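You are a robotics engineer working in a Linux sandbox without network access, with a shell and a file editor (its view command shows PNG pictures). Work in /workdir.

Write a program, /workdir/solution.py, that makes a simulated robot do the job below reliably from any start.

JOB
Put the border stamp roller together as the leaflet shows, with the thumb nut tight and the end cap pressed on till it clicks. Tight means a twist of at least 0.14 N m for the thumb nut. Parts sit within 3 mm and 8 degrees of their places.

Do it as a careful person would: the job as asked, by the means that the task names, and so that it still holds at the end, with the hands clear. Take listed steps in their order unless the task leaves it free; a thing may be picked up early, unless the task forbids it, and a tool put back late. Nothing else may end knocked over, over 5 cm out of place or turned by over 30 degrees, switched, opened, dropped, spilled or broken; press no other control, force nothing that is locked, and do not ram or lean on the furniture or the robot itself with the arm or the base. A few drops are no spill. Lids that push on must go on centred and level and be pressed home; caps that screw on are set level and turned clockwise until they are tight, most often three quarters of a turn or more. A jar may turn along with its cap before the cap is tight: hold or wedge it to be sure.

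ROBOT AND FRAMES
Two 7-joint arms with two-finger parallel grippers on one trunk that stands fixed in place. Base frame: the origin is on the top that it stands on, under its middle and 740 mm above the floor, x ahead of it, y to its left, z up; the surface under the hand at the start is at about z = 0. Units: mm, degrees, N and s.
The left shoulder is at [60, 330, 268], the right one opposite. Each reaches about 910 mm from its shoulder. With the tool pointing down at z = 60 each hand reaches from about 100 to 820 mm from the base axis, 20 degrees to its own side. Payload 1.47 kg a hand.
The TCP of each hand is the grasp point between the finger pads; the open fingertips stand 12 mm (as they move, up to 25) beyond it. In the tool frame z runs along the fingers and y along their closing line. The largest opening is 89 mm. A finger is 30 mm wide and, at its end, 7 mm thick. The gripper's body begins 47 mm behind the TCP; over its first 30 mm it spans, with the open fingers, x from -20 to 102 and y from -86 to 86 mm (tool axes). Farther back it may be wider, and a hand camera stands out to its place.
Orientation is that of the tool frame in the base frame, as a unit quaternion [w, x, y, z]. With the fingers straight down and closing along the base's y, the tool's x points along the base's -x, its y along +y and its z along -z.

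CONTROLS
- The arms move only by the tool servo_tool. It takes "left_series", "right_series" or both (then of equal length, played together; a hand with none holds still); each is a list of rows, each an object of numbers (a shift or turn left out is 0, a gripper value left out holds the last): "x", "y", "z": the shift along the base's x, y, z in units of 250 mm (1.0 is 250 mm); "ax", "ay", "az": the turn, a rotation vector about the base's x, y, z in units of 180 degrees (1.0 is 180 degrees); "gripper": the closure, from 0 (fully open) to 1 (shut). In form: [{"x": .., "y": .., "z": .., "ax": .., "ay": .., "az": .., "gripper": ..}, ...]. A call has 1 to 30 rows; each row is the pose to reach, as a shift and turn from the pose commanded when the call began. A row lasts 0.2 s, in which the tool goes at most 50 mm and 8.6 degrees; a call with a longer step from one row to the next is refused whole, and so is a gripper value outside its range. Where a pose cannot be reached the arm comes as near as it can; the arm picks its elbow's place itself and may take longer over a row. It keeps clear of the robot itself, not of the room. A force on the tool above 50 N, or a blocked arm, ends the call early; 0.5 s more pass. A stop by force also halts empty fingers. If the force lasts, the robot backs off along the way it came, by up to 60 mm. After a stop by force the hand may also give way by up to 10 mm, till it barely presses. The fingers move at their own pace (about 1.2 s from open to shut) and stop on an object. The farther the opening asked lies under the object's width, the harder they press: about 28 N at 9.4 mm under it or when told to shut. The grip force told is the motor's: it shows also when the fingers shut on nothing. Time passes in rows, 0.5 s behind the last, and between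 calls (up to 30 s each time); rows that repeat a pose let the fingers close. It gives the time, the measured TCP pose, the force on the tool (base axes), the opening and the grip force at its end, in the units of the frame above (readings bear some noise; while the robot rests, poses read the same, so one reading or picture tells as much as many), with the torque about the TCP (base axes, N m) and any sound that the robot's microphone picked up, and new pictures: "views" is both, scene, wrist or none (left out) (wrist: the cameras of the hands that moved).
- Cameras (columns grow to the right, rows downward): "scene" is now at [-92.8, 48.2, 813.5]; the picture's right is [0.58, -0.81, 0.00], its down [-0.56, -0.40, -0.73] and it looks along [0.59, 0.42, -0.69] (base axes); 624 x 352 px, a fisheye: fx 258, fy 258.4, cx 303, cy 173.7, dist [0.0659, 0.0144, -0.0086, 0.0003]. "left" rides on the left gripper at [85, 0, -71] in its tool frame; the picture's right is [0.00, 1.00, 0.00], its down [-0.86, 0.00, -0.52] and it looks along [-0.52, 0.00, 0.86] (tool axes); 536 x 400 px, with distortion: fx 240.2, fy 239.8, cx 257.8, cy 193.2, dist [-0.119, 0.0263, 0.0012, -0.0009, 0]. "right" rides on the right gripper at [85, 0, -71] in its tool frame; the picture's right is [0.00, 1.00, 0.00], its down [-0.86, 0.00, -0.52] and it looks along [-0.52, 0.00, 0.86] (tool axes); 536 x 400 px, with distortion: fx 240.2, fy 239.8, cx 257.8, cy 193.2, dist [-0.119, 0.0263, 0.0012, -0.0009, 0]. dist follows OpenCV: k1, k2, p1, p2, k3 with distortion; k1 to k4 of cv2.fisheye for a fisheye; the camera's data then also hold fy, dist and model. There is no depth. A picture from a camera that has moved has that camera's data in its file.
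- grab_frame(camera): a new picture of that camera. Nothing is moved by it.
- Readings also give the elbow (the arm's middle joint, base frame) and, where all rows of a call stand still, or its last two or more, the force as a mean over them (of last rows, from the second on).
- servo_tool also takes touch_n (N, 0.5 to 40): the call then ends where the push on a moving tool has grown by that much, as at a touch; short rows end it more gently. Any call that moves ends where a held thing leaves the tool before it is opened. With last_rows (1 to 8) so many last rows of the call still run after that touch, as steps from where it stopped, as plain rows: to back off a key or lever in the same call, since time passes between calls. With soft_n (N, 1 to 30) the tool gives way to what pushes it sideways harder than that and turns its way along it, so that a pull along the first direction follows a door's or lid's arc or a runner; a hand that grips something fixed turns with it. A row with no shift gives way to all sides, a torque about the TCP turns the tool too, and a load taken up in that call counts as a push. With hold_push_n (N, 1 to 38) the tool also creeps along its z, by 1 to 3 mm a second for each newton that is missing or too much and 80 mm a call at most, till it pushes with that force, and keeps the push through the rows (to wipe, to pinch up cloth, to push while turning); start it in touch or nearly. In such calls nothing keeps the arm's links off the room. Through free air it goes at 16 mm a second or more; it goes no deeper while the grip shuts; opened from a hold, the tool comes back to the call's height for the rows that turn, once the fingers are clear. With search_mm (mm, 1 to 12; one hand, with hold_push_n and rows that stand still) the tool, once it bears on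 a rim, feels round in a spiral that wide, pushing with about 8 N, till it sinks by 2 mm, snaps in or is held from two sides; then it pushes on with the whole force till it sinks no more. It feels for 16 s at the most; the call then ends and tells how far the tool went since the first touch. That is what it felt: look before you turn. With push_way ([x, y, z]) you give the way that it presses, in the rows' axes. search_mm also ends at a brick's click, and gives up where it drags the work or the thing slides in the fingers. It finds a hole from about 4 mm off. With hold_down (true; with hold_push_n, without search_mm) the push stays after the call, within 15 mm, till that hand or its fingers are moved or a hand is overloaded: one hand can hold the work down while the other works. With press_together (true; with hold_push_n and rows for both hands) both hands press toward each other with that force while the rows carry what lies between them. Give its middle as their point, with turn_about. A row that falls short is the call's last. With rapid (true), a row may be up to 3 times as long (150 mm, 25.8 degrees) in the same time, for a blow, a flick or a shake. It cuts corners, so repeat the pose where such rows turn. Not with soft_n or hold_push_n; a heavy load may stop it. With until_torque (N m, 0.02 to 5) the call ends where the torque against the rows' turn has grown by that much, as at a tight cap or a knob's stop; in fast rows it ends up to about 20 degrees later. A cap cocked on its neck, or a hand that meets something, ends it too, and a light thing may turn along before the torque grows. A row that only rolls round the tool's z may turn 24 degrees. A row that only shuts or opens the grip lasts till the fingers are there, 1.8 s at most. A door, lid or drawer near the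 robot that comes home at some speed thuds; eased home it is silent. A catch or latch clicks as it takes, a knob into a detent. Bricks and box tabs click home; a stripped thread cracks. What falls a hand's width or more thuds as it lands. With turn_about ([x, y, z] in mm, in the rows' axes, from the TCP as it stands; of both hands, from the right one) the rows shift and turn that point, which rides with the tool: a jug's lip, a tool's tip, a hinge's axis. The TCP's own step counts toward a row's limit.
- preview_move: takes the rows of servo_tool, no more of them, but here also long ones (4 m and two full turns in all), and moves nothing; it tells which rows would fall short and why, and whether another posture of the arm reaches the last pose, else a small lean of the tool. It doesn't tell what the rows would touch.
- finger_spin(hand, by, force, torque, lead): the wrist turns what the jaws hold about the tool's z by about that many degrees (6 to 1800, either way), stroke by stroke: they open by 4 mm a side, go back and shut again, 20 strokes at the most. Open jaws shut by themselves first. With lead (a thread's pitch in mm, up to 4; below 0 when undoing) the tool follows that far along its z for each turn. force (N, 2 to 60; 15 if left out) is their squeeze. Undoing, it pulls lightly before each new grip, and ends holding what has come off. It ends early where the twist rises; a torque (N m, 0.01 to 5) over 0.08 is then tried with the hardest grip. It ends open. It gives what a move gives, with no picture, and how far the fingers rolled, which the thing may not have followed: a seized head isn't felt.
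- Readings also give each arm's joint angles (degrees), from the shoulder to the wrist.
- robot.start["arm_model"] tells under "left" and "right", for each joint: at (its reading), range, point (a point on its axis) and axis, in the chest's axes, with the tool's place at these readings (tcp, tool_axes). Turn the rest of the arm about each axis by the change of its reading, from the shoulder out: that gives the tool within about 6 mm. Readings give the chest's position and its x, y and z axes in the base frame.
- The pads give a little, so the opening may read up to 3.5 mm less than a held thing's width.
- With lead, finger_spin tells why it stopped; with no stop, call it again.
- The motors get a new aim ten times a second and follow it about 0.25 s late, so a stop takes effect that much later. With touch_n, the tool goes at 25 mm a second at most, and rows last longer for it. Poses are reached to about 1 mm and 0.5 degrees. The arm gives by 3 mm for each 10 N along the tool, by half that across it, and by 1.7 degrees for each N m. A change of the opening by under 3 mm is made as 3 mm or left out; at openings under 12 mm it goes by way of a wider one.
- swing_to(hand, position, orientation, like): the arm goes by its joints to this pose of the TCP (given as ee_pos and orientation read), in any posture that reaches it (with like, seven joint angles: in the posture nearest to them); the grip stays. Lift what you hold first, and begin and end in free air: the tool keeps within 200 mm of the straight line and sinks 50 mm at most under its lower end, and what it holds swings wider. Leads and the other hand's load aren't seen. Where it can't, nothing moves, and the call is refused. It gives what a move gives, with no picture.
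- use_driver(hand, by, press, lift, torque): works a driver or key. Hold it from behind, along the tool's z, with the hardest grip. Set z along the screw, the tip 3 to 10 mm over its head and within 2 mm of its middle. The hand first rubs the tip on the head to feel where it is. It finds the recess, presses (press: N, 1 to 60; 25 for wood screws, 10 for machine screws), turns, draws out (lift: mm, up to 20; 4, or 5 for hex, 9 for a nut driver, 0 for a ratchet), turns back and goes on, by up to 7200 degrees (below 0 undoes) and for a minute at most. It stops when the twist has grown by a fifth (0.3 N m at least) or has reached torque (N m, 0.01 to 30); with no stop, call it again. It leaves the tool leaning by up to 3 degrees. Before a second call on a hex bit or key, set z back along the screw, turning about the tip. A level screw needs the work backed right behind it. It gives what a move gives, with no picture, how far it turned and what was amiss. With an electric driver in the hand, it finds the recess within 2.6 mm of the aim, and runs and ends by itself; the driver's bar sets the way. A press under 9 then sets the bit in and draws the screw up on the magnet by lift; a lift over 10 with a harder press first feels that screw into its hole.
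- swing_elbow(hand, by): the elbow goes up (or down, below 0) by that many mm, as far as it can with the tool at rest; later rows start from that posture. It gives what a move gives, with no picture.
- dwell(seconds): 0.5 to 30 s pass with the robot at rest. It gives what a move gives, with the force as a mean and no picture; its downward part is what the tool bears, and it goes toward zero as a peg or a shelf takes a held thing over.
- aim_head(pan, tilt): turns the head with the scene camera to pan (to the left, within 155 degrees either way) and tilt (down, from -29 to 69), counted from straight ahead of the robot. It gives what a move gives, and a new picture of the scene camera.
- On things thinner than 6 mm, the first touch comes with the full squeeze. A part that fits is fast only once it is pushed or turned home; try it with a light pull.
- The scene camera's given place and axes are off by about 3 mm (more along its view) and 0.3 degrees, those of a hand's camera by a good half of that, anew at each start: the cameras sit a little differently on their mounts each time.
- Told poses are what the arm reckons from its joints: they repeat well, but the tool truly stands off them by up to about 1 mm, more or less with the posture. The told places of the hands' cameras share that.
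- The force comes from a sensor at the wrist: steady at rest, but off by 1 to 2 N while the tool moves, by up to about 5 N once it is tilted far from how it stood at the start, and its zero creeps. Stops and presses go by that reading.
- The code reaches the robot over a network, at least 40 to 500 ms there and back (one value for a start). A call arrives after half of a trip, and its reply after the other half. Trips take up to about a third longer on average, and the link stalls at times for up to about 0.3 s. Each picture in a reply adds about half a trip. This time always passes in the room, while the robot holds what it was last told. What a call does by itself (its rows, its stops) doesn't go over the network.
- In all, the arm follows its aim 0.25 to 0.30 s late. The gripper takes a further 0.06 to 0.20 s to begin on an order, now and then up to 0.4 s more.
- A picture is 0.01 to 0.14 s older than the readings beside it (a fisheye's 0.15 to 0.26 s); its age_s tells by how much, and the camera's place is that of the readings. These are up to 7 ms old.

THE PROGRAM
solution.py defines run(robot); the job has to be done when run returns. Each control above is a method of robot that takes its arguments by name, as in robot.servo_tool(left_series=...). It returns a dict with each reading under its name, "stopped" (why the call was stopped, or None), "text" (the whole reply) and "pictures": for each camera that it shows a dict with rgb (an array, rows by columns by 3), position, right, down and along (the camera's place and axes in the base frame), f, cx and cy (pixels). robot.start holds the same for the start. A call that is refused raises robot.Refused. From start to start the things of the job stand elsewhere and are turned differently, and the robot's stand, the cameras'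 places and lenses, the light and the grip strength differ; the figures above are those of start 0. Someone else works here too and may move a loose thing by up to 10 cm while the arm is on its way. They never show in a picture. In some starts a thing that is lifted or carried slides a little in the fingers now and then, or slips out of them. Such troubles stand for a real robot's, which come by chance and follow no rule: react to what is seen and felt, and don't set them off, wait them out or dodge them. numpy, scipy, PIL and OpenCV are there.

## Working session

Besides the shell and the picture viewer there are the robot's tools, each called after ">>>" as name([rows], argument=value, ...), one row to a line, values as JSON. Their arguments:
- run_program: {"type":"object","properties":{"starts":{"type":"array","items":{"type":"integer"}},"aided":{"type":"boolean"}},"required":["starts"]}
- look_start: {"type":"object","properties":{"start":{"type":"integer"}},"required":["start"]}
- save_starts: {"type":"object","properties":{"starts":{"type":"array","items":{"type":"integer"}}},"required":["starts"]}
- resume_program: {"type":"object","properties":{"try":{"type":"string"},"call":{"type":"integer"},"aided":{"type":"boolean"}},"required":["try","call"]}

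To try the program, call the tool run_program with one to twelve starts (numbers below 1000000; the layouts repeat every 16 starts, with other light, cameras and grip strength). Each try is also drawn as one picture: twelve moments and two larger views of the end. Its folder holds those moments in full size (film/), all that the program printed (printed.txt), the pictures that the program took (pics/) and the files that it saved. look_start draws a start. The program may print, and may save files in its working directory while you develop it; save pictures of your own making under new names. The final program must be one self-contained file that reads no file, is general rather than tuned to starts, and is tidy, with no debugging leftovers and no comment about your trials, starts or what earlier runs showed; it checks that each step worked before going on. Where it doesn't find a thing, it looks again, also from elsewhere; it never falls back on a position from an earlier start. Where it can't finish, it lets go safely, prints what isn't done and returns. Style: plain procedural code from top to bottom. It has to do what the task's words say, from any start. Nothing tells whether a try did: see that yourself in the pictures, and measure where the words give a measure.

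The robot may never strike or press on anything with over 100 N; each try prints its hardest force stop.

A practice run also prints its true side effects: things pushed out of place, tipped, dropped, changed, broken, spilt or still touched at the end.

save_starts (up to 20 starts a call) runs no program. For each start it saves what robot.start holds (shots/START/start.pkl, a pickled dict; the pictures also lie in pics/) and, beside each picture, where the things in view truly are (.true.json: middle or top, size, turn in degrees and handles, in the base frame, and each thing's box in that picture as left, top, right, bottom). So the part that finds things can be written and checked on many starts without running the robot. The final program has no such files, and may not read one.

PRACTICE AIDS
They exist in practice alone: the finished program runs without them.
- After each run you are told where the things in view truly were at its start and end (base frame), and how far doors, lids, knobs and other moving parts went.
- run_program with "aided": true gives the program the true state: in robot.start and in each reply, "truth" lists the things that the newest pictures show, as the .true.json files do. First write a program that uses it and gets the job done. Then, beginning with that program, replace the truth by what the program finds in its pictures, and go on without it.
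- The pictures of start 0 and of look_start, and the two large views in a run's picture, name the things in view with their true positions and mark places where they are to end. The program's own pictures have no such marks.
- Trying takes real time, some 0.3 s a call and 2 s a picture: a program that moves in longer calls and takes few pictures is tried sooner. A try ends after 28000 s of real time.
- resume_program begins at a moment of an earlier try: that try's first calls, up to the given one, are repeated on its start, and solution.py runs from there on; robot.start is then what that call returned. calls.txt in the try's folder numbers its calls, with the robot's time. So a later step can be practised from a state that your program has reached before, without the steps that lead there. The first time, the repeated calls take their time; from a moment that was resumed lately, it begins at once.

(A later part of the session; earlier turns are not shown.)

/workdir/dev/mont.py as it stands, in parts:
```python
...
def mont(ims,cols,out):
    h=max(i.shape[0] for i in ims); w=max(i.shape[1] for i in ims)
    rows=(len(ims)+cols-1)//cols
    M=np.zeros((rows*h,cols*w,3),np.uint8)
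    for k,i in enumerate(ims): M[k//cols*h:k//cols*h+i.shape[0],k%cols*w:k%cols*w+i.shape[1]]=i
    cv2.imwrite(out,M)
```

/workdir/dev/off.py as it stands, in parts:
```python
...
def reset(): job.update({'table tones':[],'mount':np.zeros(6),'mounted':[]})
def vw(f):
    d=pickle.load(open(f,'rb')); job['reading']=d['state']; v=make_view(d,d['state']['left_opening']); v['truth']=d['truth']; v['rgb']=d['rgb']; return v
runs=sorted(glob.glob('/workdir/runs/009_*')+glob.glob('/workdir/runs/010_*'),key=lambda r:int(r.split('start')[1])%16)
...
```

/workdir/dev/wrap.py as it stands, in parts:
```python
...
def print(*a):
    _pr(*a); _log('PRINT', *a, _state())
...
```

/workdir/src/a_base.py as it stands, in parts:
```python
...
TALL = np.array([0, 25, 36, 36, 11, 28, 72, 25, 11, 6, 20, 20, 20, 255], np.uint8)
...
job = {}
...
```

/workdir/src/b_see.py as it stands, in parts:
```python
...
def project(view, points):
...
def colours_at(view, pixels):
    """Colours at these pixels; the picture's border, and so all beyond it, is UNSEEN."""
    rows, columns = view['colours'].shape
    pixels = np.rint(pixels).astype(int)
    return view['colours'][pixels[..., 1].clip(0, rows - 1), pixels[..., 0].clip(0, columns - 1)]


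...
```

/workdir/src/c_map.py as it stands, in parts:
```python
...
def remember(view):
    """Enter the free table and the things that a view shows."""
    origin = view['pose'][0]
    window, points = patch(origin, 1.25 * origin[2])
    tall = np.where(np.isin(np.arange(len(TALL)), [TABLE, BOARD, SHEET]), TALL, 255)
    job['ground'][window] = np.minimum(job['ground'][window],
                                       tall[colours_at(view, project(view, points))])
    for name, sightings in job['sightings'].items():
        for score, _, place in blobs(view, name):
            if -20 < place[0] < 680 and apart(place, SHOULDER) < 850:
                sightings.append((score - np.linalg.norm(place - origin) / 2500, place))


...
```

```bash
cd /workdir && cat src/f_grasp.py src/g_job.py
```

```text
# ---------------------------------------------------------------- taking up and putting down

def grips(part, tilt, underside):
    """Ways to hold a part whose foot points that far from down toward the heading.

    Each is (cost, lean, lean at which to put it down, shift toward the heading, TCP height);
    the plain grip of an upright part, fit for the axle, costs nothing.
    """
    tip, foot = fingertip(2 * part['radius']), tool_axes(0, tilt)[:, 2]
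    middle = (underside + half_height(part, foot[2])) * UP
    band = middle - np.outer(np.arange(part['band'][0] + 0.25, part['band'][1], 0.5), foot)
    goals = [0.0] if part['sided'] else [0.0, 180.0]
    goals += [90.0, -90.0] if part['sided'] and abs(tilt) > 120 else []
    leans = (0, 12, -12, 22, -22, 32, -32, -45, -58)
    for lean, gap, shift in itertools.product(leans, {2.0, 7.0, 12.0, part['gap']}, range(-24, 25, 2)):
        axes = tool_axes(0, lean)
        position = np.array([shift, 0, underside + gap + 15 * abs(axes[2, 0])]) - tip * axes[:, 2]
        across, _, along = to_own((position, axes), band).T
        covered = 0.5 * np.sum((abs(across) < 13) & (along < tip) & (along > tip - 38))
        if covered < 3:
            continue
        goal = next((g for g in goals if LEAN_RANGE[0] <= lean + wrap(g - tilt) <= LEAN_RANGE[1]), tilt)
        put_lean = lean + wrap(goal - tilt)
        down = -tool_axes(0, put_lean)[2]
        fall = excess(tip * down[2] + 15 * abs(down[0]) + 1.5 - to_own((position, axes), middle) @ down
                      - half_height(part, np.cos(np.radians(goal))))
        cost = (20 + 1.5 * fall + 5 * excess(7 - covered) + 0.3 * excess(25 - covered) + 0.1 * abs(shift)
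                + 0.1 * (abs(lean) + abs(put_lean)) + 45 * (goal not in goals))
        plain = tilt == lean == shift == 0 and gap == part['gap']
        yield 0.0 if plain else cost, lean, put_lean, position[0], position[2]


def plan_grip(name, pose, view):
    """The best grip on a loose part that keeps the hand off its neighbours."""
    part, (middle, axes) = PARTS[name], pose
    heights = obstacles_near(view, name, pose)
    maps = [(heights, 8.0), (widened(heights, 2), 3.0), (widened(heights, 8), 0.8)]
    underside = excess(middle[2] - half_height(part, axes[2, 2]))
    tilt = np.degrees(np.arccos(axes[2, 2].clip(-1, 1)))
    if abs(axes[2, 2]) > 0.999:
        choices = [(round(tilt), np.arange(0, 360, 10) + hand()[1])]
    else:
        choices = [(tilt, [bearing(-axes[:, 2])]), (-tilt, [bearing(axes[:, 2])])]
    options = sorted(((grip, headings) for tilt, headings in choices
                      for grip in grips(part, tilt, underside)), key=lambda option: option[0][0])
    bodies = {room: hand_points(2 * part['radius'] + room) for room in (12, 6)}
    twist, best = present_twist(), dict(cost=np.inf)
    for (base, lean, put_lean, shift, height), headings in options:
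        for heading in headings if base < best['cost'] else ():
            position = at_height(middle, height) + shift * unit(heading)
            cost = base + 4 * strain(position, heading, lean)
            cost += 0.02 * abs(twist_of(position, heading) - twist)
            cost += sum(30 for place, tried, its_lean in job['tried grips'] if apart(place, middle) < 8
                        and abs(wrap(2 * (tried - heading))) < 50 and abs(its_lean - lean) < 5)
            for room, body in bodies.items() if cost < best['cost'] else ():
                points = to_base((position, tool_axes(heading, lean)), body)
                total = cost + (12 - room) + sum(weight * np.clip(depth_in(layer, points), 0, 12)
                                                 for layer, weight in maps)
                if total < best['cost']:
                    best = dict(cost=total, position=position, heading=heading, lean=lean,
                                put_lean=put_lean, room=room, plain=base == 0)
    return best


def close_on(name, width, pose, body):
    """Shut the jaws on a thing and note how it lies in the hand."""
    set_jaws(width - 12)
    if not -3.6 < job['reading']['left_opening'] - width < 2.5:
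        raise RuntimeError(f'the jaws did not close properly on the {name}')
    tool = tool_pose()
    job['held'] = dict(name=name, width=width, body=to_own(tool, to_base(pose, body)),
                       pose=(to_own(tool, pose[0]) * [1, 0, 1], tool[1].T @ pose[1]))


def held_pose():
    tool, (origin, axes) = tool_pose(), job['held']['pose']
    return to_base(tool, origin), tool[1] @ axes


def pick_up(name, pose, grip):
    part, position = PARTS[name], grip['position']
    width, reach = 2 * part['radius'], half_height(part, pose[1][2, 2])
    lowest = to_base((position, tool_axes(grip['heading'], grip['lean'])), finger_points(width))[:, 2].min()
    above = position + (pose[0][2] + reach + 7 - lowest) * UP
    job['tried grips'].append((pose[0], grip['heading'], grip['lean']))
    travel(above, grip['heading'], grip['lean'], opening=width + grip['room'])
    view, shapes = take_view(), [part_shape(name)]
    seen = fit([view], shapes, pose, np.eye(6)[:2], (8, 5, 3))
    if apart(seen[0], pose[0]) > 3.5 or agreement([view], shapes, seen) < 0.2:
        forget(name, pose[0])
        raise RuntimeError(f'the {name} is no longer where it was')
    settle_at(above, 0.6)
    if glide(position, 4, touch_n=4) and hand()[0][2] > position[2] + 2:
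        raise RuntimeError(f'the fingers met something beside the {name}')
    body = rings([(radius, end * part['height'] / 2) for end in (-1, 1)
                  for radius in np.linspace(0, part['radius'], 3)], 16)
    close_on(name, width, pose, body)
    job['tried grips'].pop()
    forget(name, pose[0])
    if pose[0][2] - reach < 5:
        vacate(pose[0], part['radius'] + 3)


def free_spot(heights, lean):
    """A clear place within easy reach for the held thing: the hand's position and heading."""
    held, (origin, old_heading, _) = job['held'], hand()
    attitude = tool_axes(0, lean)
    pose = (attitude @ held['pose'][0], attitude @ held['pose'][1])
    if held['name'] == 'frame':
        spine = to_base(pose, grid([0, INNER_AXLE, 70, 100, 130, 160, 190], [0], [0]))
        rooms, slim = np.array([62, 45, 36, 36, 36, 40, 45]), 34
    else:
        spine, slim = pose[0][None], 0
        rooms = np.array([PARTS[held['name']]['radius'] + 42])
    blocked = heights.copy()
    for place, radius, _ in COLUMNS:
        stamp(blocked, place, radius, 99)
    room = cv2.distanceTransform((blocked == 0).astype(np.uint8), cv2.DIST_L2, 3) * CELL
    body = hand_points(held['width'] + 12)
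    height = max(-(held['body'] @ attitude[2]).min(), 1.5 - (hand_points(held['width']) @ attitude[2]).min())
    spots = grid(np.arange(130, 480, 15), np.arange(-200, 800, 15), [height])
    heights, twist, options = widened(heights, 10), present_twist(), []
    for heading in old_heading + np.arange(0, 360, 15):
        points = spots[:, None] + spine @ turn(heading * UP).T
        work = points[:, :2]
        swing = twist_of(spots, heading) - twist
        costs = (0.06 * apart(spots, origin) + 0.05 * abs(swing)
                 + 2 * excess(rooms - room[cells(points)]).max(1)
                 + (excess(abs(apart(work, SHOULDER) - 400) - 125) + 2 * apart(kept_off(work), work)).max(1))
        for index in np.argsort(costs)[:25]:
            spot = spots[index]
            cost = costs[index] + 4 * strain(spot, heading, lean)
            cost += 4 * excess(depth_in(heights, to_base((spot, tool_axes(heading, lean)), body)))
            total = swing[index] + wrap(bearing(spot - SHOULDER) - bearing(origin - SHOULDER))
            for share in np.linspace(0.15, 0.85, 6) if slim else ():
                passing = (kept_off(origin + share * (spot - origin), (origin, spot))
                           + np.outer(spine[:, 0], unit(old_heading + share * total)))
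                cost += 0.6 * excess(slim - room[cells(passing)].min())
                cost += sum(10 * excess(radius + 25 - apart(passing, place).min())
                            for place, radius, _ in COLUMNS)
            options.append((cost, spot, heading))
    return min(options, key=lambda option: option[0])[1:]


def let_go(room=10):
    width, job['held'] = job['held']['width'], None
    set_jaws(width + room)


def put_down(lean):
    """Stand the held thing on a clear place of the table, with the hand at this lean."""
    name = job['held']['name']
    spot, heading = free_spot(obstacles(), lean)
    travel(spot + 16 * UP, heading, lean)
    glide(spot - 0.5 * UP, 4, touch_n=5)
    place = to_base(held_pose(), [50, 0, 8] if name == 'frame' else [0, 0, 0])
    let_go(14)
    job['sightings'][name].append((1.2, place))
    rise(60)


def fetch(name):
    """Get a part into the plain upright grip, first moving or turning it over where need be."""
    for _ in range(6):
        pose, views = find_part(name)
        grip = plan_grip(name, pose, views[0])
        pick_up(name, pose, grip)
        if grip['plain']:
            return
        put_down(grip['put_lean'])
    raise RuntimeError(f'the {name} would not stand upright')


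def frame_is_handy():
    axles = to_base(job['frame'], [(0, 0, 0), (INNER_AXLE, 0, 0)])
    return (apart(kept_off(axles), axles).max() < 1 and apart(axles, SHOULDER).max() < 580
            and obstacles()[patch(axles[0], 90)[0]].max() < 110)


def move_frame():
    """Carry the frame by its bracket to where the arm can work on it."""
    frame, options = job['frame'], []
    body, heights = hand_points(45), obstacles()
    body = body[body[:, 2] < -40]
    for flip, lean in itertools.product((0, 180), range(-42, 19, 6)):
        heading = bearing(frame[1][:, 0]) + flip
        axes = tool_axes(heading, lean)
        position = to_base(frame, [BRACKET, 0, 33]) - 8 * axes[:, 2]
        cost = (4 * strain(position, heading, lean) + 0.3 * abs(lean)
                + 4 * excess(4 + depth_in(widened(heights, 8), to_base((position, axes), body))))
        options.append((cost, position, heading, lean))
    _, position, heading, lean = min(options, key=lambda option: option[0])
    travel(position + 50 * UP, heading, lean, opening=45)
    if glide(position, 5, touch_n=5):
        raise RuntimeError('the fingers met something beside the frame')
    close_on('frame', 22.0, frame, np.concatenate([grid(range(-20, 101, 12), [-20, 0, 20], [0]),
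                                                   grid(range(103, 200, 12), [-10, 10], [24])]))
    job['frame'], job['sightings']['frame'] = None, []
    for x in range(0, int(HANDLE_END), 8):
        vacate(to_base(frame, [x, 0, 0]), 27)
    put_down(lean)


def ready_frame():
    if job['frame'] is None:
        find_frame()
    for _ in range(2):
        if frame_is_handy():
            return
        move_frame()
        find_frame()


# ---------------------------------------------------------------- assembling

def underside():
    return held_pose()[0][2] - PARTS[job['held']['name']]['height'] / 2


def over_axle(axle, height):
    """The hand position that centres the held part on an axle, with its underside this high."""
    middle = to_base(job['frame'], [axle, 0, height + PARTS[job['held']['name']]['height'] / 2])
    return middle - tool_axes(*job['attitude']) @ job['held']['pose'][0]


def slide_in_hand(view):
    """How far the held part seems to have shifted in the fingers since it was gripped."""
    pose, shapes, axes = held_pose(), [part_shape(job['held']['name'])], tool_pose()[1]
    seen = fit([view], shapes, pose, np.hstack([axes.T[:2], np.zeros((2, 3))]), (12, 8, 4, 2))
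    return (seen[0] - pose[0]) @ axes[:, 0], agreement([view], shapes, seen)


def feel_for_axle(radius):
    """Rub the part lightly round a spiral, out and in again, so that its hole finds the axle."""
    share = np.linspace(0, 1, 24)
    shifts = unit(1080 * share) * (radius * np.sin(0.95 * np.pi * share) ** 0.7)[:, None]
    servo([row(shift) for shift in shifts - np.outer(0.6 + 0.6 * share, UP)])


def thread_on(step):
    """Lower the held part onto its axle; tells whether it went on."""
    name, axle, safely_on, seat = step
    view = check_frame(axle)
    slide, quality = slide_in_hand(view)
    if abs(slide) > 2.0 or quality < 0.2:
        raise RuntimeError(f'the {name} has shifted in the fingers')
    travel(over_axle(axle, AXLE_TIP + 8), job['attitude'][0])
    settle_at(over_axle(axle, AXLE_TIP + 8))
    pose, quality = fit_frame(take_view(), job['frame'])
    if apart(pose[0], job['frame'][0]) > 3 or quality < 0.15:
        return False
    aim = over_axle(axle, seat + 0.5)
    neighbours = obstacles()
    window, points = patch(aim, 30)
    neighbours[window][apart(points, aim) < 30] = 0
    fingers = to_base((aim, tool_axes(*job['attitude'])), hand_points(job['held']['width'] + 10))
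    depth = min(seat + 0.5 + excess(depth_in(neighbours, fingers)), max(seat, safely_on - 12))
    for radius in (1.8, 1.8, 2.6, 3.4, None):
        glide(hand()[0] + (depth - underside()) * UP, 4, touch_n=3)
        if underside() < safely_on:
            return True
        if radius:
            feel_for_axle(radius)
    glide(hand()[0] + (AXLE_TIP + 12 - underside()) * UP, 6)
    return False


def press(force, pushed):
    """Bear straight down with this force; gives the push commanded so far.

    The arm gives outward under load, so the aim moves inward as it moves down.
    """
    for _ in range(4):
        felt = np.array(job['reading']['left_wrist_force']) - job['force zero']
        if abs(felt[2] - force) < 1.5:
            break
        position = hand()[0]
        outward = unit(bearing(position - SHOULDER))
        sink = np.clip(force - felt[2], -12, 12) * (0.22 + apart(position, SHOULDER) / 1500)
        shift = -sink * (UP + 0.7 * outward) + 0.35 * at_height(felt, 0)
        if servo([row(share * shift) for share in (0.33, 0.67, 1, 1)]):
            raise RuntimeError('the press was stopped')
        pushed = pushed + shift
    return pushed


def ease_off(pushed):
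    servo([row(-share * pushed) for share in (0.33, 0.67, 1)])


def screw_rows(angle, pace):
    """Rows that turn the nut clockwise and follow its thread down."""
    return [row(-turned * THREAD_PITCH / 360 * UP, -turned * UP)
            for turned in np.linspace(0, angle, int(np.ceil(angle / pace)) + 1)[1:]]


def regrip_nut(height):
    """Open, wind the wrist back by whole flats of the nut and grip it again at this height."""
    width = 2 * PARTS['thumb nut']['radius']
    angle, lift = 30 * ((158 - present_twist()) // 30), (height - hand()[0][2]) * UP
    back = [row(lift, turned * UP) for turned in np.linspace(0, angle, int(abs(angle) / 23) + 2)]
    servo([row(opening=width + 9)] + back + [row(lift, angle * UP, width - 12)])
    if abs(job['reading']['left_opening'] - width) > 3:
        raise RuntimeError('the thumb nut is not between the fingers')


def tighten_nut(height):
    """Turn the nut slowly while pressing the frame onto the table; gives the twist it bore."""
    regrip_nut(height)
    job['force zero'] = np.array(job['reading']['left_wrist_force'])
    pushed, twist = press(17, np.zeros(3)), 0.0
    if servo(screw_rows(180, 6), until_torque=0.1):
        for force in (17, 20, 23):
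            pushed, twists = press(force, pushed), []
            for _ in range(3):
                servo(screw_rows(3, 1.5))
                twists.append(job['reading']['left_wrist_torque'][2] - job['twist zero'])
            if hand()[0][2] > height - 3:
                twist = max(twist, np.median(twists))
            if twist > 1.3 * TIGHT:
                break
    ease_off(pushed)
    return twist


def screw_nut_home():
    """Run the nut down its thread, stopping short of the seat, and then make it tight."""
    job['held'] = None
    top, turned, zeros = hand()[0][2] - 0.3, 0.0, []
    while turned < THREAD_TURN - 101:
        regrip_nut(top - turned * THREAD_PITCH / 360)
        zeros.append(job['reading']['left_wrist_torque'][2])
        stroke = min(present_twist() + 155, THREAD_TURN - 100 - turned)
        stopped = servo(screw_rows(stroke, 23), until_torque=0.12)
        turned += stroke
    job['twist zero'] = np.mean(zeros)
    for _ in range(8):
        if tighten_nut(top - THREAD_TURN * THREAD_PITCH / 360) > 1.15 * TIGHT:
            job['unfinished'].remove('tightening the thumb nut')
            break
    set_jaws(2 * PARTS['thumb nut']['radius'] + 10)


def clicked():
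    return any('snap' in sound or 'click' in sound for sound in job['sounds'])


def press_cap():
    """Press on the cap's dome with the shut fingertips until it clicks."""
    if not clicked():
        check_frame(INNER_AXLE)
        dome = to_base(job['frame'], home(STEPS[-1])) + (PARTS['end cap']['height'] / 2 + fingertip(0)) * UP
        travel(dome + 10 * UP, job['attitude'][0], opening=0.0)
        settle_at(dome + 10 * UP)
        job['force zero'] = np.array(job['reading']['left_wrist_force'])
        if not glide(dome - 3 * UP, 2, touch_n=3):
            raise RuntimeError('the fingertips did not meet the end cap')
        pushed = np.zeros(3)
        for force in (12, 22, 32, 38, 43):
            if not clicked():
                pushed = press(force, pushed)
        ease_off(pushed)
        rise(20)
    if not clicked():
        raise RuntimeError('the end cap did not click')
    job['unfinished'].remove('pressing the end cap on')


def is_mounted(step):
    """Look whether a step's part sits in its place on the axle."""
    name, axle = step[:2]
    before = job['frame']
    job['mounted'].append(step)
    try:
        view = check_frame(axle)
    except RuntimeError:
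        job['frame'] = before
        return False
    finally:
        job['mounted'].pop()
    shapes, place = [part_shape(name)], to_base(job['frame'], home(step))
    seen = fit([view], shapes, (place, np.eye(3)), np.eye(6)[:2], (5, 3, 2))
    return apart(seen[0], place) < 2.5 and agreement([view], shapes, seen) > 0.4


def mount(step):
    name = step[0]
    if not (job['released'] is step and is_mounted(step)):
        ready_frame()
        fetch(name)
        job['sounds'].clear()
        job['released'] = step
        if not (thread_on(step) or thread_on(step)):
            raise RuntimeError(f'the {name} did not go onto its axle')
        if name == 'thumb nut':
            screw_nut_home()
        else:
            let_go()
        glide(at_height(hand()[0], LOOK_HEIGHT))
        if not is_mounted(step):
            raise RuntimeError(f'the {name} does not sit in its place')
    job['mounted'].append(step)
    forget(name, to_base(job['frame'], home(step)))


def recover():
    """Free the hand, lift it clear and see how things stand around it."""
    if job['held']:
        put_down(job['attitude'][1])
    elif job['reading']['left_gripper_force'] > 5:
        set_jaws(job['reading']['left_opening'] + 10)
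    place = at_height(hand()[0], 0)
    glide(at_height(place, max(hand()[0][2], LOOK_HEIGHT)))
    look_around(place)


def persist(tries, action, *arguments):
    """Try an action until it works; tells whether it did."""
    for _ in range(tries):
        try:
            if job['upset']:
                recover()
            job['upset'] = False
            action(*arguments)
            return True
        except (RuntimeError, job['robot'].Refused) as trouble:
            print(f'Setback: {trouble}.')
            job['upset'] = True
    return False


def run(robot):
    names = ['frame', *PARTS]
    job.clear()
    job.update({'robot': robot, 'reading': robot.start, 'sounds': [], 'upset': False,
                'mount': np.zeros(6), 'table tones': [], 'surveys': 0,
                'ground': np.full(MAP_SHAPE, 255, np.uint8),
                'sightings': {name: [] for name in names}, 'misses': {name: [] for name in names},
                'searches': dict.fromkeys(names, 0), 'tried grips': [],
                'frame': None, 'held': None, 'released': None, 'mounted': [],
                'unfinished': ['tightening the thumb nut', 'pressing the end cap on']})
    job['attitude'] = hand()[1:]
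    park_right_arm()
    persist(2, survey)
    persist(4, calibrate)
    if all(persist(12, mount, step) for step in STEPS):
        persist(4, press_cap)
    persist(2, rise, 90)
    left = [f'fitting the {step[0]}' for step in STEPS[len(job['mounted']):]] + job['unfinished']
    print('Not done: ' + ', '.join(left) + '.' if left else 'The roller is put together.')
```

```bash
cd /workdir && cat dev/mk.sh dev/wrap.py dev/exp_see.py dev/off.py dev/t3.py
```

```text
#!/bin/bash
cd /workdir; cat src/[a-z]_*.py > solution.py
for f in "$@"; do cat dev/$f.py >> solution.py; done
python3 -c "import ast;ast.parse(open('/workdir/solution.py').read())"; wc -l solution.py; date


# ================= DEV HARNESS =================
import pickle as _pk, sys as _sys, zlib as _zl, traceback as _tb, time as _time
np.set_printoptions(precision=2, suppress=True, linewidth=250)
_D = {'n': 0, 'truth': {}, 'depth': 0, 'calls': 0, 'last': []}
def _fmt(a):
    if isinstance(a, dict) and 'colours' in a and 'pose' in a: return 'V%d' % a.get('id', -1)
    if isinstance(a, dict): return '{' + ' '.join(f'{k}={_fmt(v)}' for k, v in a.items()) + '}'
    if isinstance(a, (list, tuple)): return '(' + ' '.join(_fmt(v) for v in a[:8]) + ')'
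    if isinstance(a, np.ndarray):
        if a.shape == (3, 3): return 'R<x%.1f t%.0f@%.0f>' % (bearing(a[:, 0]), np.degrees(np.arccos(a[2, 2].clip(-1, 1))), bearing(a[:, 2]))
        return '[' + ' '.join('%.1f' % v for v in a.ravel()) + ']' if a.size < 9 else 'arr'
    if isinstance(a, (float, np.floating)): return '%.2f' % a
    return str(a)
def _log(*a):
    _D['f'].write('%6.1f #%d ' % (job['reading']['t'] if 'reading' in job else 0, _D['calls']) + '  ' * _D['depth'] + ' '.join(_fmt(v) for v in a) + '\n'); _D['f'].flush()
def _state():
    r = job['reading']; return '%s F%s Tz%.2f w%.1f J%s' % (_fmt(hand()), _fmt(np.array(r['left_wrist_force'])), r['left_wrist_torque'][2], r['left_opening'], [round(v) for v in r['left_joint angles']])
def _tr(name):
    k = {'frame': 'frame', 'ink roller': 'ink'}.get(name, name.split()[0])
    return ' '.join('T%s y%.0f t%.0f' % ([round(c) for c in t['centre']], t['yaw'], t.get('tilt', 0)) + ('ax' + _fmt(np.array(t['centre'][:2]) + 89 * unit(t['yaw'])[:2]) if k == 'frame' else '') for t in _D['last'] if k in t['name'])
class _Robot:
    def __init__(s, r): s.r = r; s.start = r.start; s.Refused = r.Refused
    def __getattr__(s, k):
        def f(**kw):
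            r = getattr(s.r, k)(**kw); _D['calls'] += 1
            if k == 'grab_frame':
                _D['n'] += 1; d = dict(r['pictures']['left']); d['truth'] = _D['last'] = r.get('truth') or []
                d['state'] = {a: b for a, b in job['reading'].items() if a not in ('pictures', 'truth')}
                d['job'] = {a: job[a] for a in ('mount', 'frame', 'held', 'mounted', 'table tones')}
                d['png'] = cv2.imencode('.png', d.pop('rgb'))[1]; _pk.dump(d, open('v%03d.pkl' % _D['n'], 'wb'))
            else:
                odd = [l[:150] for l in r['text'].split('\n') if not l.startswith(('t:', 'left_', 'right_', 'chest', 'head', 'stops so far')) and 'joints allow' not in l and 'as much as was asked' not in l]
                if odd or k != 'servo_tool': _log('!', k, str(odd), str([round(v) for v in r['left_joint angles']]))
            return r
        return f
def _trace(name, state=False, truth=None):
    g = globals()[name]
    def f(*a, **kw):
        _D['depth'] += 1; t0 = _time.process_time()
        try: r = g(*a, **kw)
        except Exception as e:
            _D['depth'] -= 1; _log(name, a, 'RAISED', repr(e)[:200], _state()); raise
        _D['depth'] -= 1; dt = _time.process_time() - t0
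        _log(name, a, kw or '', '->', r, _state() if state else '', _tr(truth(a)) if truth else '', 'cpu%.1f' % dt if dt > 1 else ''); return r
    globals()[name] = f
_tv = take_view
def take_view():
    v = _tv(); v['id'] = _D['n']; return v
_gl = glide
def glide(p, step=30.0, **kw):
    r = _gl(p, step, **kw)
    if kw: _log('touch-glide', np.array(p), r, 'under %.1f' % underside() if job['held'] and job['held']['name'] != 'frame' else '', _state())
    return r
_sv = servo
def servo(rows, **kw):
    r = _sv(rows, **kw)
    if _sys._getframe(1).f_code.co_name in ('tighten_nut', 'screw_nut_home', 'run_nut_down'): _log('  turn', rows[-1]['az'] * 180, r, _state())
    return r
_mt = mount
def mount(step):
    _pk.dump({k: v for k, v in job.items() if k not in ('robot', 'reading')}, open('job%d.pkl' % _D['calls'], 'wb')); _log('=== MOUNT', step)
    return _mt(step)
for _n in 'survey plan_grip free_spot slide_in_hand feel_for_axle recover'.split(): _trace(_n)
for _n in 'close_on press put_down press_cap'.split(): _trace(_n, True)
_trace('fit_part', truth=lambda a: a[1]); _trace('fit_frame', truth=lambda a: 'frame'); _trace('is_mounted', truth=lambda a: a[0][0]); _trace('tighten_nut', True)
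_cb = calibrate
def calibrate():
    _cb(); _log('mount', str(job['mount']))
_pr = print
def print(*a):
    _pr(*a); _log('PRINT', *a, _state())
_run = run
def run(robot):
    _D['f'] = open('log.txt', 'w')
    try: (_alt if '_alt' in globals() else _run)(_Robot(robot))
    except Exception: _log(_tb.format_exc()); raise
def _alt(robot):
    global mount, press_cap
    def mount(step):
        if step is STEPS[0]: ready_frame(); check_frame(0)
        pose, views = find_part(step[0]); grip = plan_grip(step[0], pose, views[0])
        if not grip['plain']:
            pick_up(step[0], pose, grip); put_down(grip['put_lean']); pose, views = find_part(step[0]); grip = plan_grip(step[0], pose, views[0])
        if step[0] == 'spacer': job['misses']['spacer'] += [pose[0]] * 6
    def press_cap(): pass
    _p = persist
    globals()['persist'] = lambda n, *a: _p(min(n, 3), *a) or True
    _run(robot)
import glob,pickle,sys,time,numpy as np
np.set_printoptions(precision=2, suppress=True, linewidth=200)
for f in sorted(glob.glob('/workdir/src/[a-z]_*.py')): exec(compile(open(f).read(),f,'exec'))
if 'tool_pose' not in globals():
    def tool_pose(): r=job['reading']; return np.array(r['left_ee_pos'],float),Rotation.from_quat(r['left_orientation'],scalar_first=True).as_matrix()
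def reset(): job.update({'table tones':[],'mount':np.zeros(6),'mounted':[]})
def vw(f):
    d=pickle.load(open(f,'rb')); job['reading']=d['state']; v=make_view(d,d['state']['left_opening']); v['truth']=d['truth']; v['rgb']=d['rgb']; return v
runs=sorted(glob.glob('/workdir/runs/009_*')+glob.glob('/workdir/runs/010_*'),key=lambda r:int(r.split('start')[1])%16)
TN={'green wheel':'green','yellow wheel':'yellow','blue wheel':'blue','spacer':'spacer','thumb nut':'thumb','ink roller':'ink','end cap':'end','frame':'frame'}
exec(open('/workdir/dev/off.py').read())
from mont import mont
ims=[]
for r in runs:
    reset(); names=['frame',*PARTS]; job.update({'ground': np.full(MAP_SHAPE, 255, np.uint8),'sightings': {name: [] for name in names}, 'misses': {name: [] for name in names},'frame':None,'tried grips':[]})
    t0=time.time()
    for f in sorted(glob.glob(r+'/s[0-9].pkl')): remember(vw(f))
    t1=time.time(); H=obstacles(); t2=time.time()
    ims.append(cv2.resize(cv2.applyColorMap(H.astype(np.uint8),cv2.COLORMAP_JET)[::-1,::-1],(400,210),interpolation=cv2.INTER_AREA))
    o=[]
    for f in sorted(glob.glob(r+'/c[0-9]*.pkl')):
        v=vw(f); k=f.split('_')[-1][:-4]; name=[a for a,b in TN.items() if b==k][0]
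        if k=='frame': continue
        t=min([t for t in v['truth'] if k in t['name']],key=lambda t:apart(t['centre'],v['pose'][0]))
        if t['tilt']>10: continue
        t3=time.time(); g=plan_grip(name,(np.array(t['centre']),np.eye(3)),v)
        if g['cost']>8: o.append('%s c%.0f l%d room%d %s %.1fs'%(k,g['cost'],g['lean'],g['room'],g['plain'],time.time()-t3))
    print(r[-7:],'%.2f %.2f'%(t1-t0,t2-t1),o)
mont(ims,4,'/tmp/m.png')
```

```bash
cd /workdir/dev && cat mont.py && cat > t4.py <<'E'
exec(open('/workdir/dev/off.py').read())
from mont import mont
PAL=np.array([(120,170,120),(0,200,0),(0,230,230),(60,140,200),(90,110,160),(0,0,220),(110,20,20),(255,120,0),(240,220,160),(140,140,0),(255,255,255),(20,20,20),(255,0,255),(90,90,90)],np.uint8)
ims=[]
for r in [runs[i] for i in (1,4,9)]:
    reset()
    fs=sorted(glob.glob(r+'/s[0-9].pkl')); vs=[vw(f) for f in fs]
    print([v['pose'][0].round() for v in vs])
    for v in sorted(vs,key=lambda v:-v['pose'][0][0])[:2]:
        ims+= [v['rgb'][...,::-1].copy(),PAL[v['colours']]]
mont([cv2.resize(i,(402,300)) for i in ims],4,'/tmp/m.png')
E
python3 t4.py
```

```text
import sys,pickle,cv2,numpy as np
def load(f):
    if f.endswith('.pkl'): return pickle.load(open(f,'rb'))['rgb'][:,:,::-1].copy()
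    return cv2.imread(f)
def mont(ims,cols,out):
    h=max(i.shape[0] for i in ims); w=max(i.shape[1] for i in ims)
    rows=(len(ims)+cols-1)//cols
    M=np.zeros((rows*h,cols*w,3),np.uint8)
    for k,i in enumerate(ims): M[k//cols*h:k//cols*h+i.shape[0],k%cols*w:k%cols*w+i.shape[1]]=i
    cv2.imwrite(out,M)
[array([270.,  20., 331.]), array([ 250., -231.,  331.]), array([ 479., -230.,  330.]), array([500.,  -2., 331.]), array([501., 230., 330.]), array([490., 451., 331.])]
[array([490., 450., 331.]), array([500., 230., 330.]), array([500.,   1., 330.]), array([ 480., -229.,  332.]), array([ 250., -232.,  329.]), array([270.,  21., 331.])]
[array([271.,  20., 331.]), array([ 251., -229.,  331.]), array([ 479., -232.,  331.]), array([501.,   0., 330.]), array([500., 230., 330.]), array([491., 449., 330.])]
```

View /tmp/m.png

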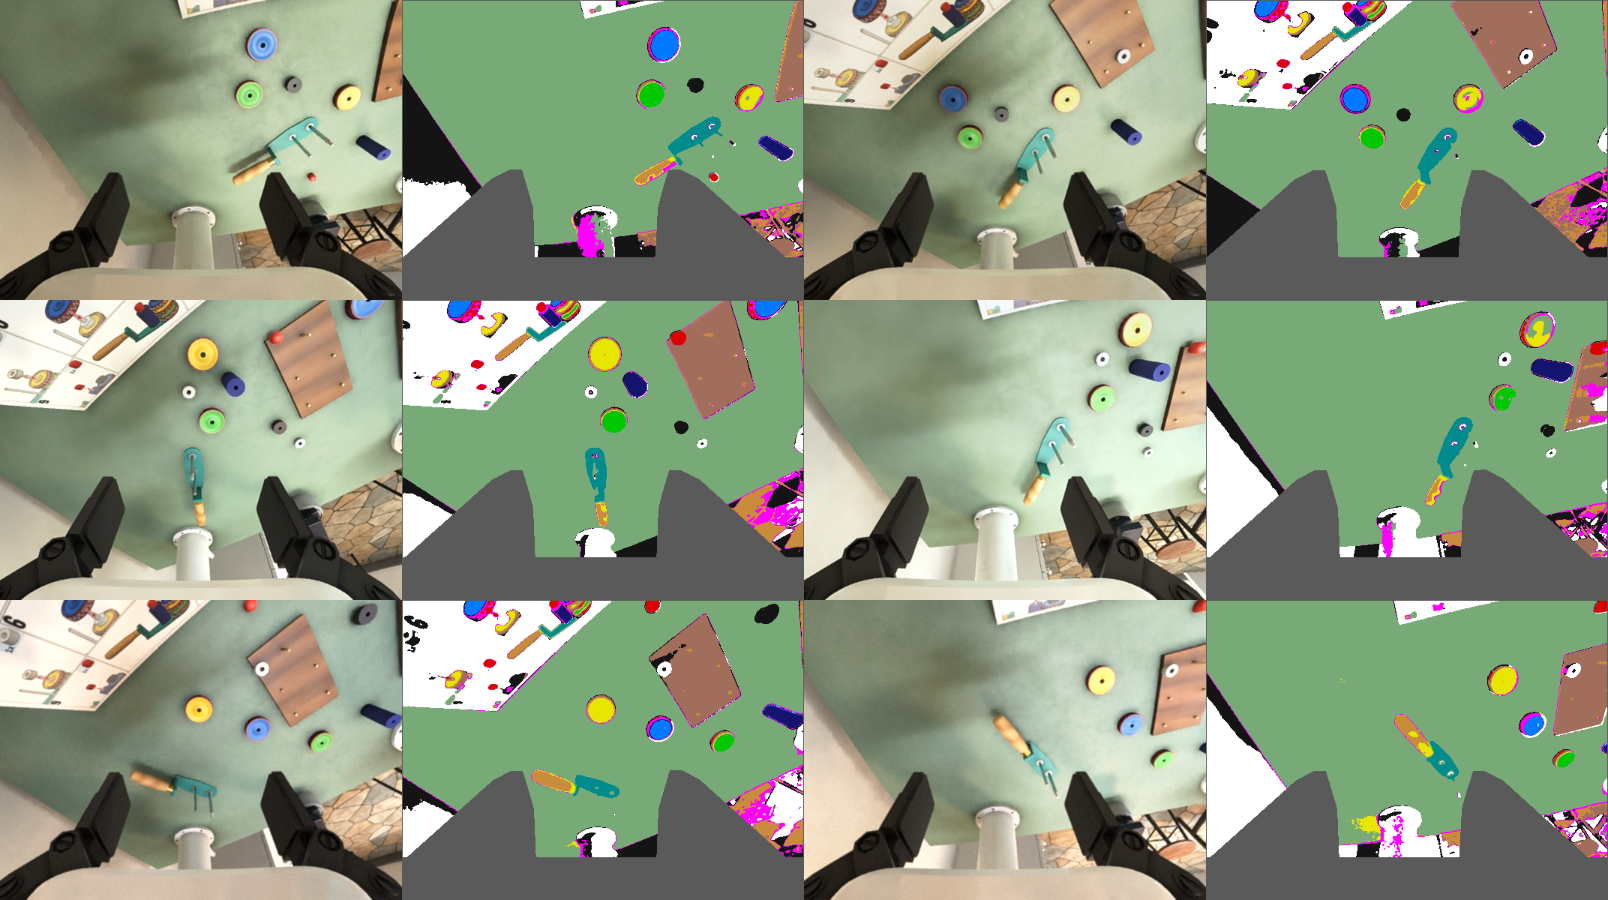

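```bash
cd /workdir && python3 - <<'E'
p='src/c_map.py'; s=open(p).read()
old=s[s.index("    tall = np.where(np.isin(np.arange(len(TALL))"):s.index("    for name, sightings in job['sightings'].items():")]
new='''    regions = ndimage.label(ndimage.binary_opening(np.isin(view['colours'], [TABLE, BOARD, SHEET])))[0]
    flat = (regions > 0) & (np.bincount(regions.ravel())[regions] > 1500)
    tall = dict(view, colours=np.where(flat, TALL[view['colours']], 255))
    job['ground'][window] = np.minimum(job['ground'][window], colours_at(tall, project(view, points)))
'''
open(p,'w').write(s.replace(old,new))
E
cd dev && python3 t3.py
```

```text
_start0 0.38 0.01 ['ink c22 l0 room12 False 0.2s', 'blue c33 l32 room12 False 0.3s']
_start1 0.24 0.01 ['spacer c76 l0 room12 False 0.6s']
start18 0.25 0.01 []
_start3 0.25 0.01 ['spacer c38 l0 room12 False 0.3s']
_start4 0.24 0.01 []
_start5 0.33 0.01 ['ink c22 l-12 room12 False 0.2s']
_start6 0.24 0.01 []
_start7 0.24 0.01 []
_start8 0.23 0.01 []
_start9 0.24 0.01 ['spacer c55 l32 room12 False 0.6s']
start10 0.25 0.01 []
start11 0.25 0.01 []
start12 0.24 0.01 ['yellow c26 l0 room12 False 0.1s']
start13 0.33 0.01 ['ink c22 l-12 room12 False 0.2s', 'thumb c27 l12 room12 False 0.2s']
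start14 0.36 0.01 ['end c32 l22 room12 False 0.2s', 'spacer c37 l32 room12 False 0.1s']
start15 0.25 0.01 []
```

View /tmp/m.png

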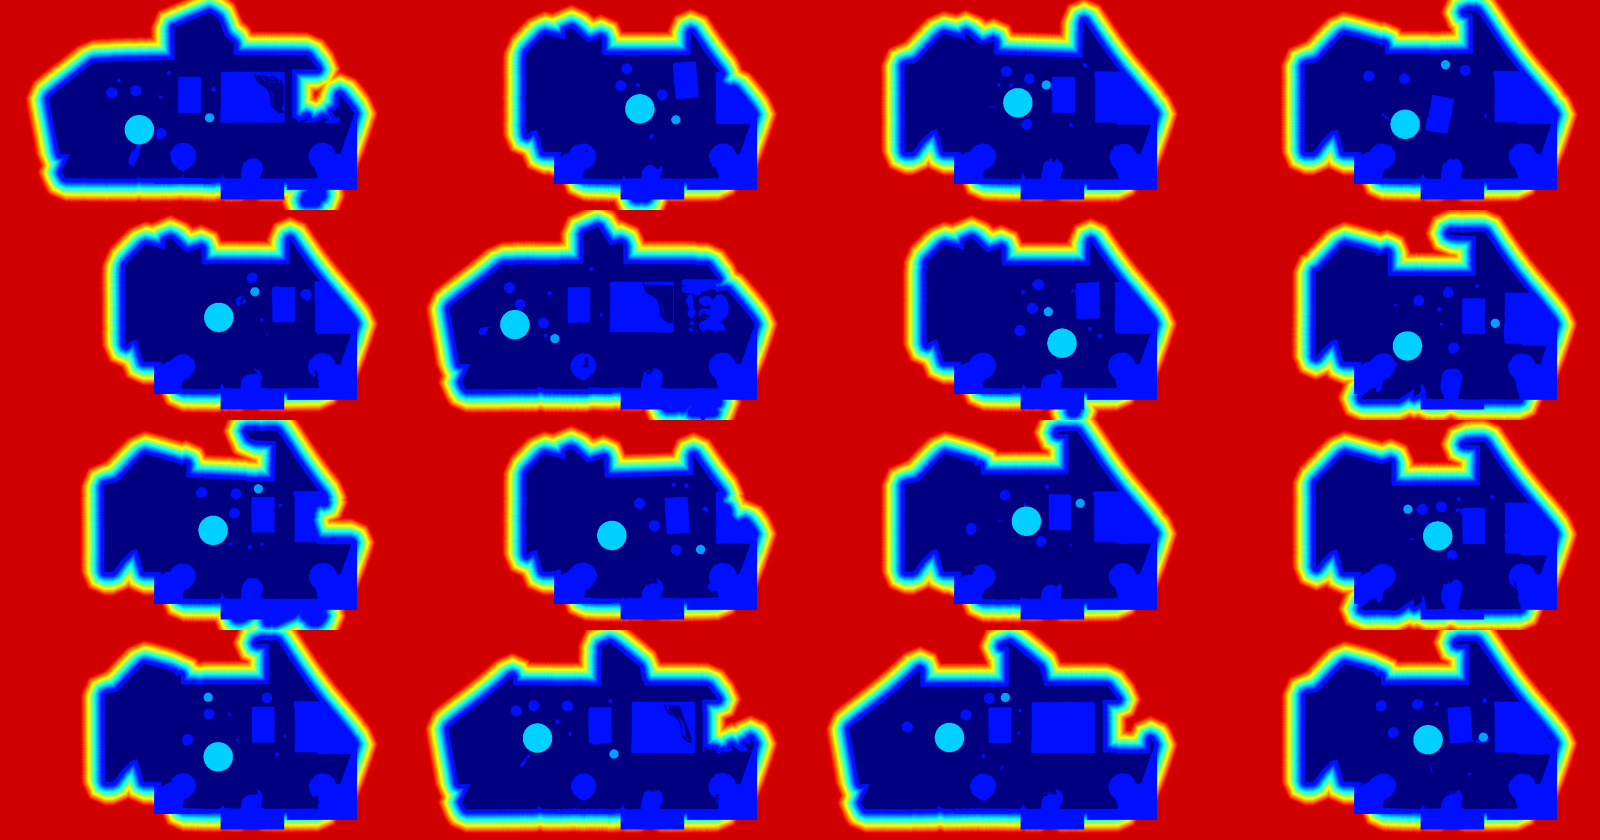

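```bash
cd /workdir && dev/mk.sh wrap exp_see
```

```text
1443 solution.py
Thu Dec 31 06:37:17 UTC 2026
```

>>> run_program(starts=[1,3,6,15], aided=true)

```text
start 1: the program ran to its end; ended at 124 s after 95 calls; force stops 0; side effects: none; picture: runs/013_start1/film.png
truly, at the start (base frame, mm): roller frame middle [259.0, 107.0, 40.0], turned -64.0 degrees; green stamp wheel middle [391.0, 151.0, 7.0], turned -151.0 degrees; spacer middle [484.0, -181.0, 15.0], turned 54.0 degrees; yellow stamp wheel middle [348.0, -45.0, 7.0], turned 4.0 degrees; spacer middle [362.0, -160.0, 15.0], turned 19.0 degrees; blue stamp wheel middle [471.0, 123.0, 7.0], turned -99.0 degrees; ink roller middle [230.0, -113.0, 31.0], turned 74.0 degrees; thumb nut middle [395.0, 70.0, 9.0], turned 153.0 degrees; peg board middle [416.0, -156.0, 18.0], turned -85.0 degrees; leaflet middle [631.0, 30.0, 133.0], turned -90.0 degrees; project board middle [337.0, -450.0, 6.0], turned -90.0 degrees
truly, at the end (base frame, mm): roller frame middle [259.0, 107.0, 40.0], turned -64.0 degrees; green stamp wheel middle [391.0, 151.0, 7.0], turned -151.0 degrees; spacer middle [423.0, -37.0, 5.0], turned 70.0 degrees; yellow stamp wheel middle [348.0, -45.0, 7.0], turned 4.0 degrees; spacer middle [362.0, -160.0, 15.0], turned 19.0 degrees; ink roller middle [230.0, -113.0, 31.0], turned 74.0 degrees; end cap middle [151.0, 5.0, 9.0], turned 114.0 degrees; peg board middle [416.0, -156.0, 18.0], turned -85.0 degrees; project board middle [337.0, -450.0, 6.0], turned -90.0 degrees
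solution.py:533: RuntimeWarning: overflow encountered in multiply
  unknown = cv2.distanceTransform((ground == 255).astype(np.uint8), cv2.DIST_L2, 3) * CELL
Setback: the spacer is not plain to see where it was expected.
Setback: the spacer is not plain to see where it was expected.
Not done: fitting the green wheel, fitting the spacer, fitting the yellow wheel, fitting the spacer, fitting the blue wheel, fitting the thumb nut, fitting the ink roller, fitting the end cap, tightening the thumb nut, pressing the end cap on.

start 3: the program ran to its end; ended at 133 s after 107 calls; force stops 0; side effects: none; picture: runs/013_start3/film.png
truly, at the start (base frame, mm): roller frame middle [231.0, 255.0, 40.0], turned -125.0 degrees; green stamp wheel middle [423.0, 227.0, 7.0], turned -131.0 degrees; spacer middle [256.0, 109.0, 15.0], turned 175.0 degrees; yellow stamp wheel middle [437.0, 394.0, 7.0], turned -167.0 degrees; spacer middle [249.0, -155.0, 5.0], turned -143.0 degrees; blue stamp wheel middle [462.0, -61.0, 7.0], turned -166.0 degrees; ink roller middle [489.0, 26.0, 31.0], turned 46.0 degrees; thumb nut middle [328.0, 26.0, 19.0], turned 27.0 degrees; end cap middle [330.0, 71.0, 19.0], turned 109.0 degrees; peg board middle [256.0, 60.0, 18.0], turned -101.0 degrees; leaflet middle [633.0, 111.0, 133.0], turned -90.0 degrees; project board middle [337.0, -350.0, 6.0], turned -90.0 degrees
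truly, at the end (base frame, mm): roller frame middle [337.0, 270.0, 40.0], turned -110.0 degrees; green stamp wheel middle [423.0, 227.0, 7.0], turned -131.0 degrees; spacer middle [362.0, 144.0, 5.0], turned -153.0 degrees; yellow stamp wheel middle [437.0, 394.0, 7.0], turned -167.0 degrees; spacer middle [249.0, -155.0, 5.0], turned -143.0 degrees; blue stamp wheel middle [462.0, -61.0, 7.0], turned -166.0 degrees; thumb nut middle [329.0, 31.0, 19.0], turned 26.0 degrees; end cap middle [332.0, 76.0, 19.0], turned 108.0 degrees; peg board middle [258.0, 66.0, 18.0], turned -102.0 degrees; leaflet middle [633.0, 111.0, 133.0], turned -90.0 degrees; project board middle [337.0, -350.0, 6.0], turned -90.0 degrees
solution.py:533: RuntimeWarning: overflow encountered in multiply
  unknown = cv2.distanceTransform((ground == 255).astype(np.uint8), cv2.DIST_L2, 3) * CELL
Not done: fitting the green wheel, fitting the spacer, fitting the yellow wheel, fitting the spacer, fitting the blue wheel, fitting the thumb nut, fitting the ink roller, fitting the end cap, tightening the thumb nut, pressing the end cap on.

start 6: the program ran to its end; ended at 140 s after 112 calls; force stops 0; side effects: none; picture: runs/013_start6/film.png
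truly, at the start (base frame, mm): roller frame middle [207.0, -51.0, 40.0], turned 176.0 degrees; green stamp wheel middle [225.0, 152.0, 7.0], turned -43.0 degrees; spacer middle [409.0, 140.0, 5.0], turned -4.0 degrees; yellow stamp wheel middle [444.0, 66.0, 7.0], turned -83.0 degrees; spacer middle [236.0, -177.0, 5.0], turned -152.0 degrees; blue stamp wheel middle [331.0, 94.0, 7.0], turned 105.0 degrees; ink roller middle [318.0, 18.0, 31.0], turned 82.0 degrees; thumb nut middle [414.0, -96.0, 14.0], turned 5.0 degrees; end cap middle [201.0, -226.0, 9.0], turned -38.0 degrees; peg board middle [368.0, -169.0, 18.0], turned -89.0 degrees; leaflet middle [631.0, 30.0, 133.0], turned -90.0 degrees; project board middle [337.0, -450.0, 6.0], turned -90.0 degrees
truly, at the end (base frame, mm): roller frame middle [215.0, -49.0, 40.0], turned -168.0 degrees; green stamp wheel middle [225.0, 152.0, 7.0], turned -43.0 degrees; yellow stamp wheel middle [444.0, 66.0, 7.0], turned -83.0 degrees; spacer middle [236.0, -177.0, 5.0], turned -152.0 degrees; blue stamp wheel middle [331.0, 94.0, 7.0], turned 105.0 degrees; ink roller middle [318.0, 18.0, 31.0], turned 82.0 degrees; thumb nut middle [414.0, -63.0, 9.0], turned 38.0 degrees; end cap middle [201.0, -226.0, 9.0], turned -38.0 degrees; peg board middle [368.0, -169.0, 18.0], turned -89.0 degrees; project board middle [337.0, -450.0, 6.0], turned -90.0 degrees
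solution.py:533: RuntimeWarning: overflow encountered in multiply
  unknown = cv2.distanceTransform((ground == 255).astype(np.uint8), cv2.DIST_L2, 3) * CELL
Setback: the thumb nut slipped out of the fingers.
Setback: the thumb nut is not plain to see where it was expected.
Setback: the thumb nut is not plain to see where it was expected.
Not done: fitting the green wheel, fitting the spacer, fitting the yellow wheel, fitting the spacer, fitting the blue wheel, fitting the thumb nut, fitting the ink roller, fitting the end cap, tightening the thumb nut, pressing the end cap on.

start 15: the program ran to its end; ended at 209 s after 145 calls; force stops 0; side effects: none; picture: runs/013_start15/film.png
truly, at the start (base frame, mm): roller frame middle [231.0, 104.0, 40.0], turned 17.0 degrees; green stamp wheel middle [438.0, 339.0, 7.0], turned 140.0 degrees; spacer middle [120.0, -79.0, 5.0], turned -72.0 degrees; yellow stamp wheel middle [444.0, 167.0, 7.0], turned -93.0 degrees; spacer middle [411.0, -76.0, 15.0], turned 32.0 degrees; blue stamp wheel middle [310.0, 281.0, 7.0], turned 166.0 degrees; ink roller middle [277.0, -141.0, 14.0], turned -174.0 degrees; thumb nut middle [460.0, -153.0, 9.0], turned 137.0 degrees; end cap middle [448.0, 78.0, 9.0], turned 168.0 degrees; peg board middle [348.0, -35.0, 18.0], turned -86.0 degrees; project board middle [337.0, -350.0, 6.0], turned -90.0 degrees; leaflet middle [631.0, 130.0, 133.0], turned -90.0 degrees; leaflet middle [631.0, -470.0, 133.0], turned -90.0 degrees
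truly, at the end (base frame, mm): roller frame middle [231.0, 104.0, 40.0], turned 17.0 degrees; green stamp wheel middle [438.0, 339.0, 7.0], turned 140.0 degrees; spacer middle [160.0, -107.0, 5.0], turned -73.0 degrees; yellow stamp wheel middle [444.0, 167.0, 7.0], turned -93.0 degrees; spacer middle [386.0, 85.0, 5.0], turned 43.0 degrees; blue stamp wheel middle [310.0, 281.0, 7.0], turned 166.0 degrees; ink roller middle [163.0, -139.0, 31.0], turned -173.0 degrees; thumb nut middle [460.0, -153.0, 9.0], turned 137.0 degrees; end cap middle [448.0, 78.0, 9.0], turned 168.0 degrees; leaflet middle [631.0, 130.0, 133.0], turned -90.0 degrees; peg board middle [348.0, -35.0, 18.0], turned -86.0 degrees; project board middle [337.0, -350.0, 6.0], turned -90.0 degrees
solution.py:533: RuntimeWarning: overflow encountered in multiply
  unknown = cv2.distanceTransform((ground == 255).astype(np.uint8), cv2.DIST_L2, 3) * CELL
Not done: fitting the green wheel, fitting the spacer, fitting the yellow wheel, fitting the spacer, fitting the blue wheel, fitting the thumb nut, fitting the ink roller, fitting the end cap, tightening the thumb nut, pressing the end cap on.
```

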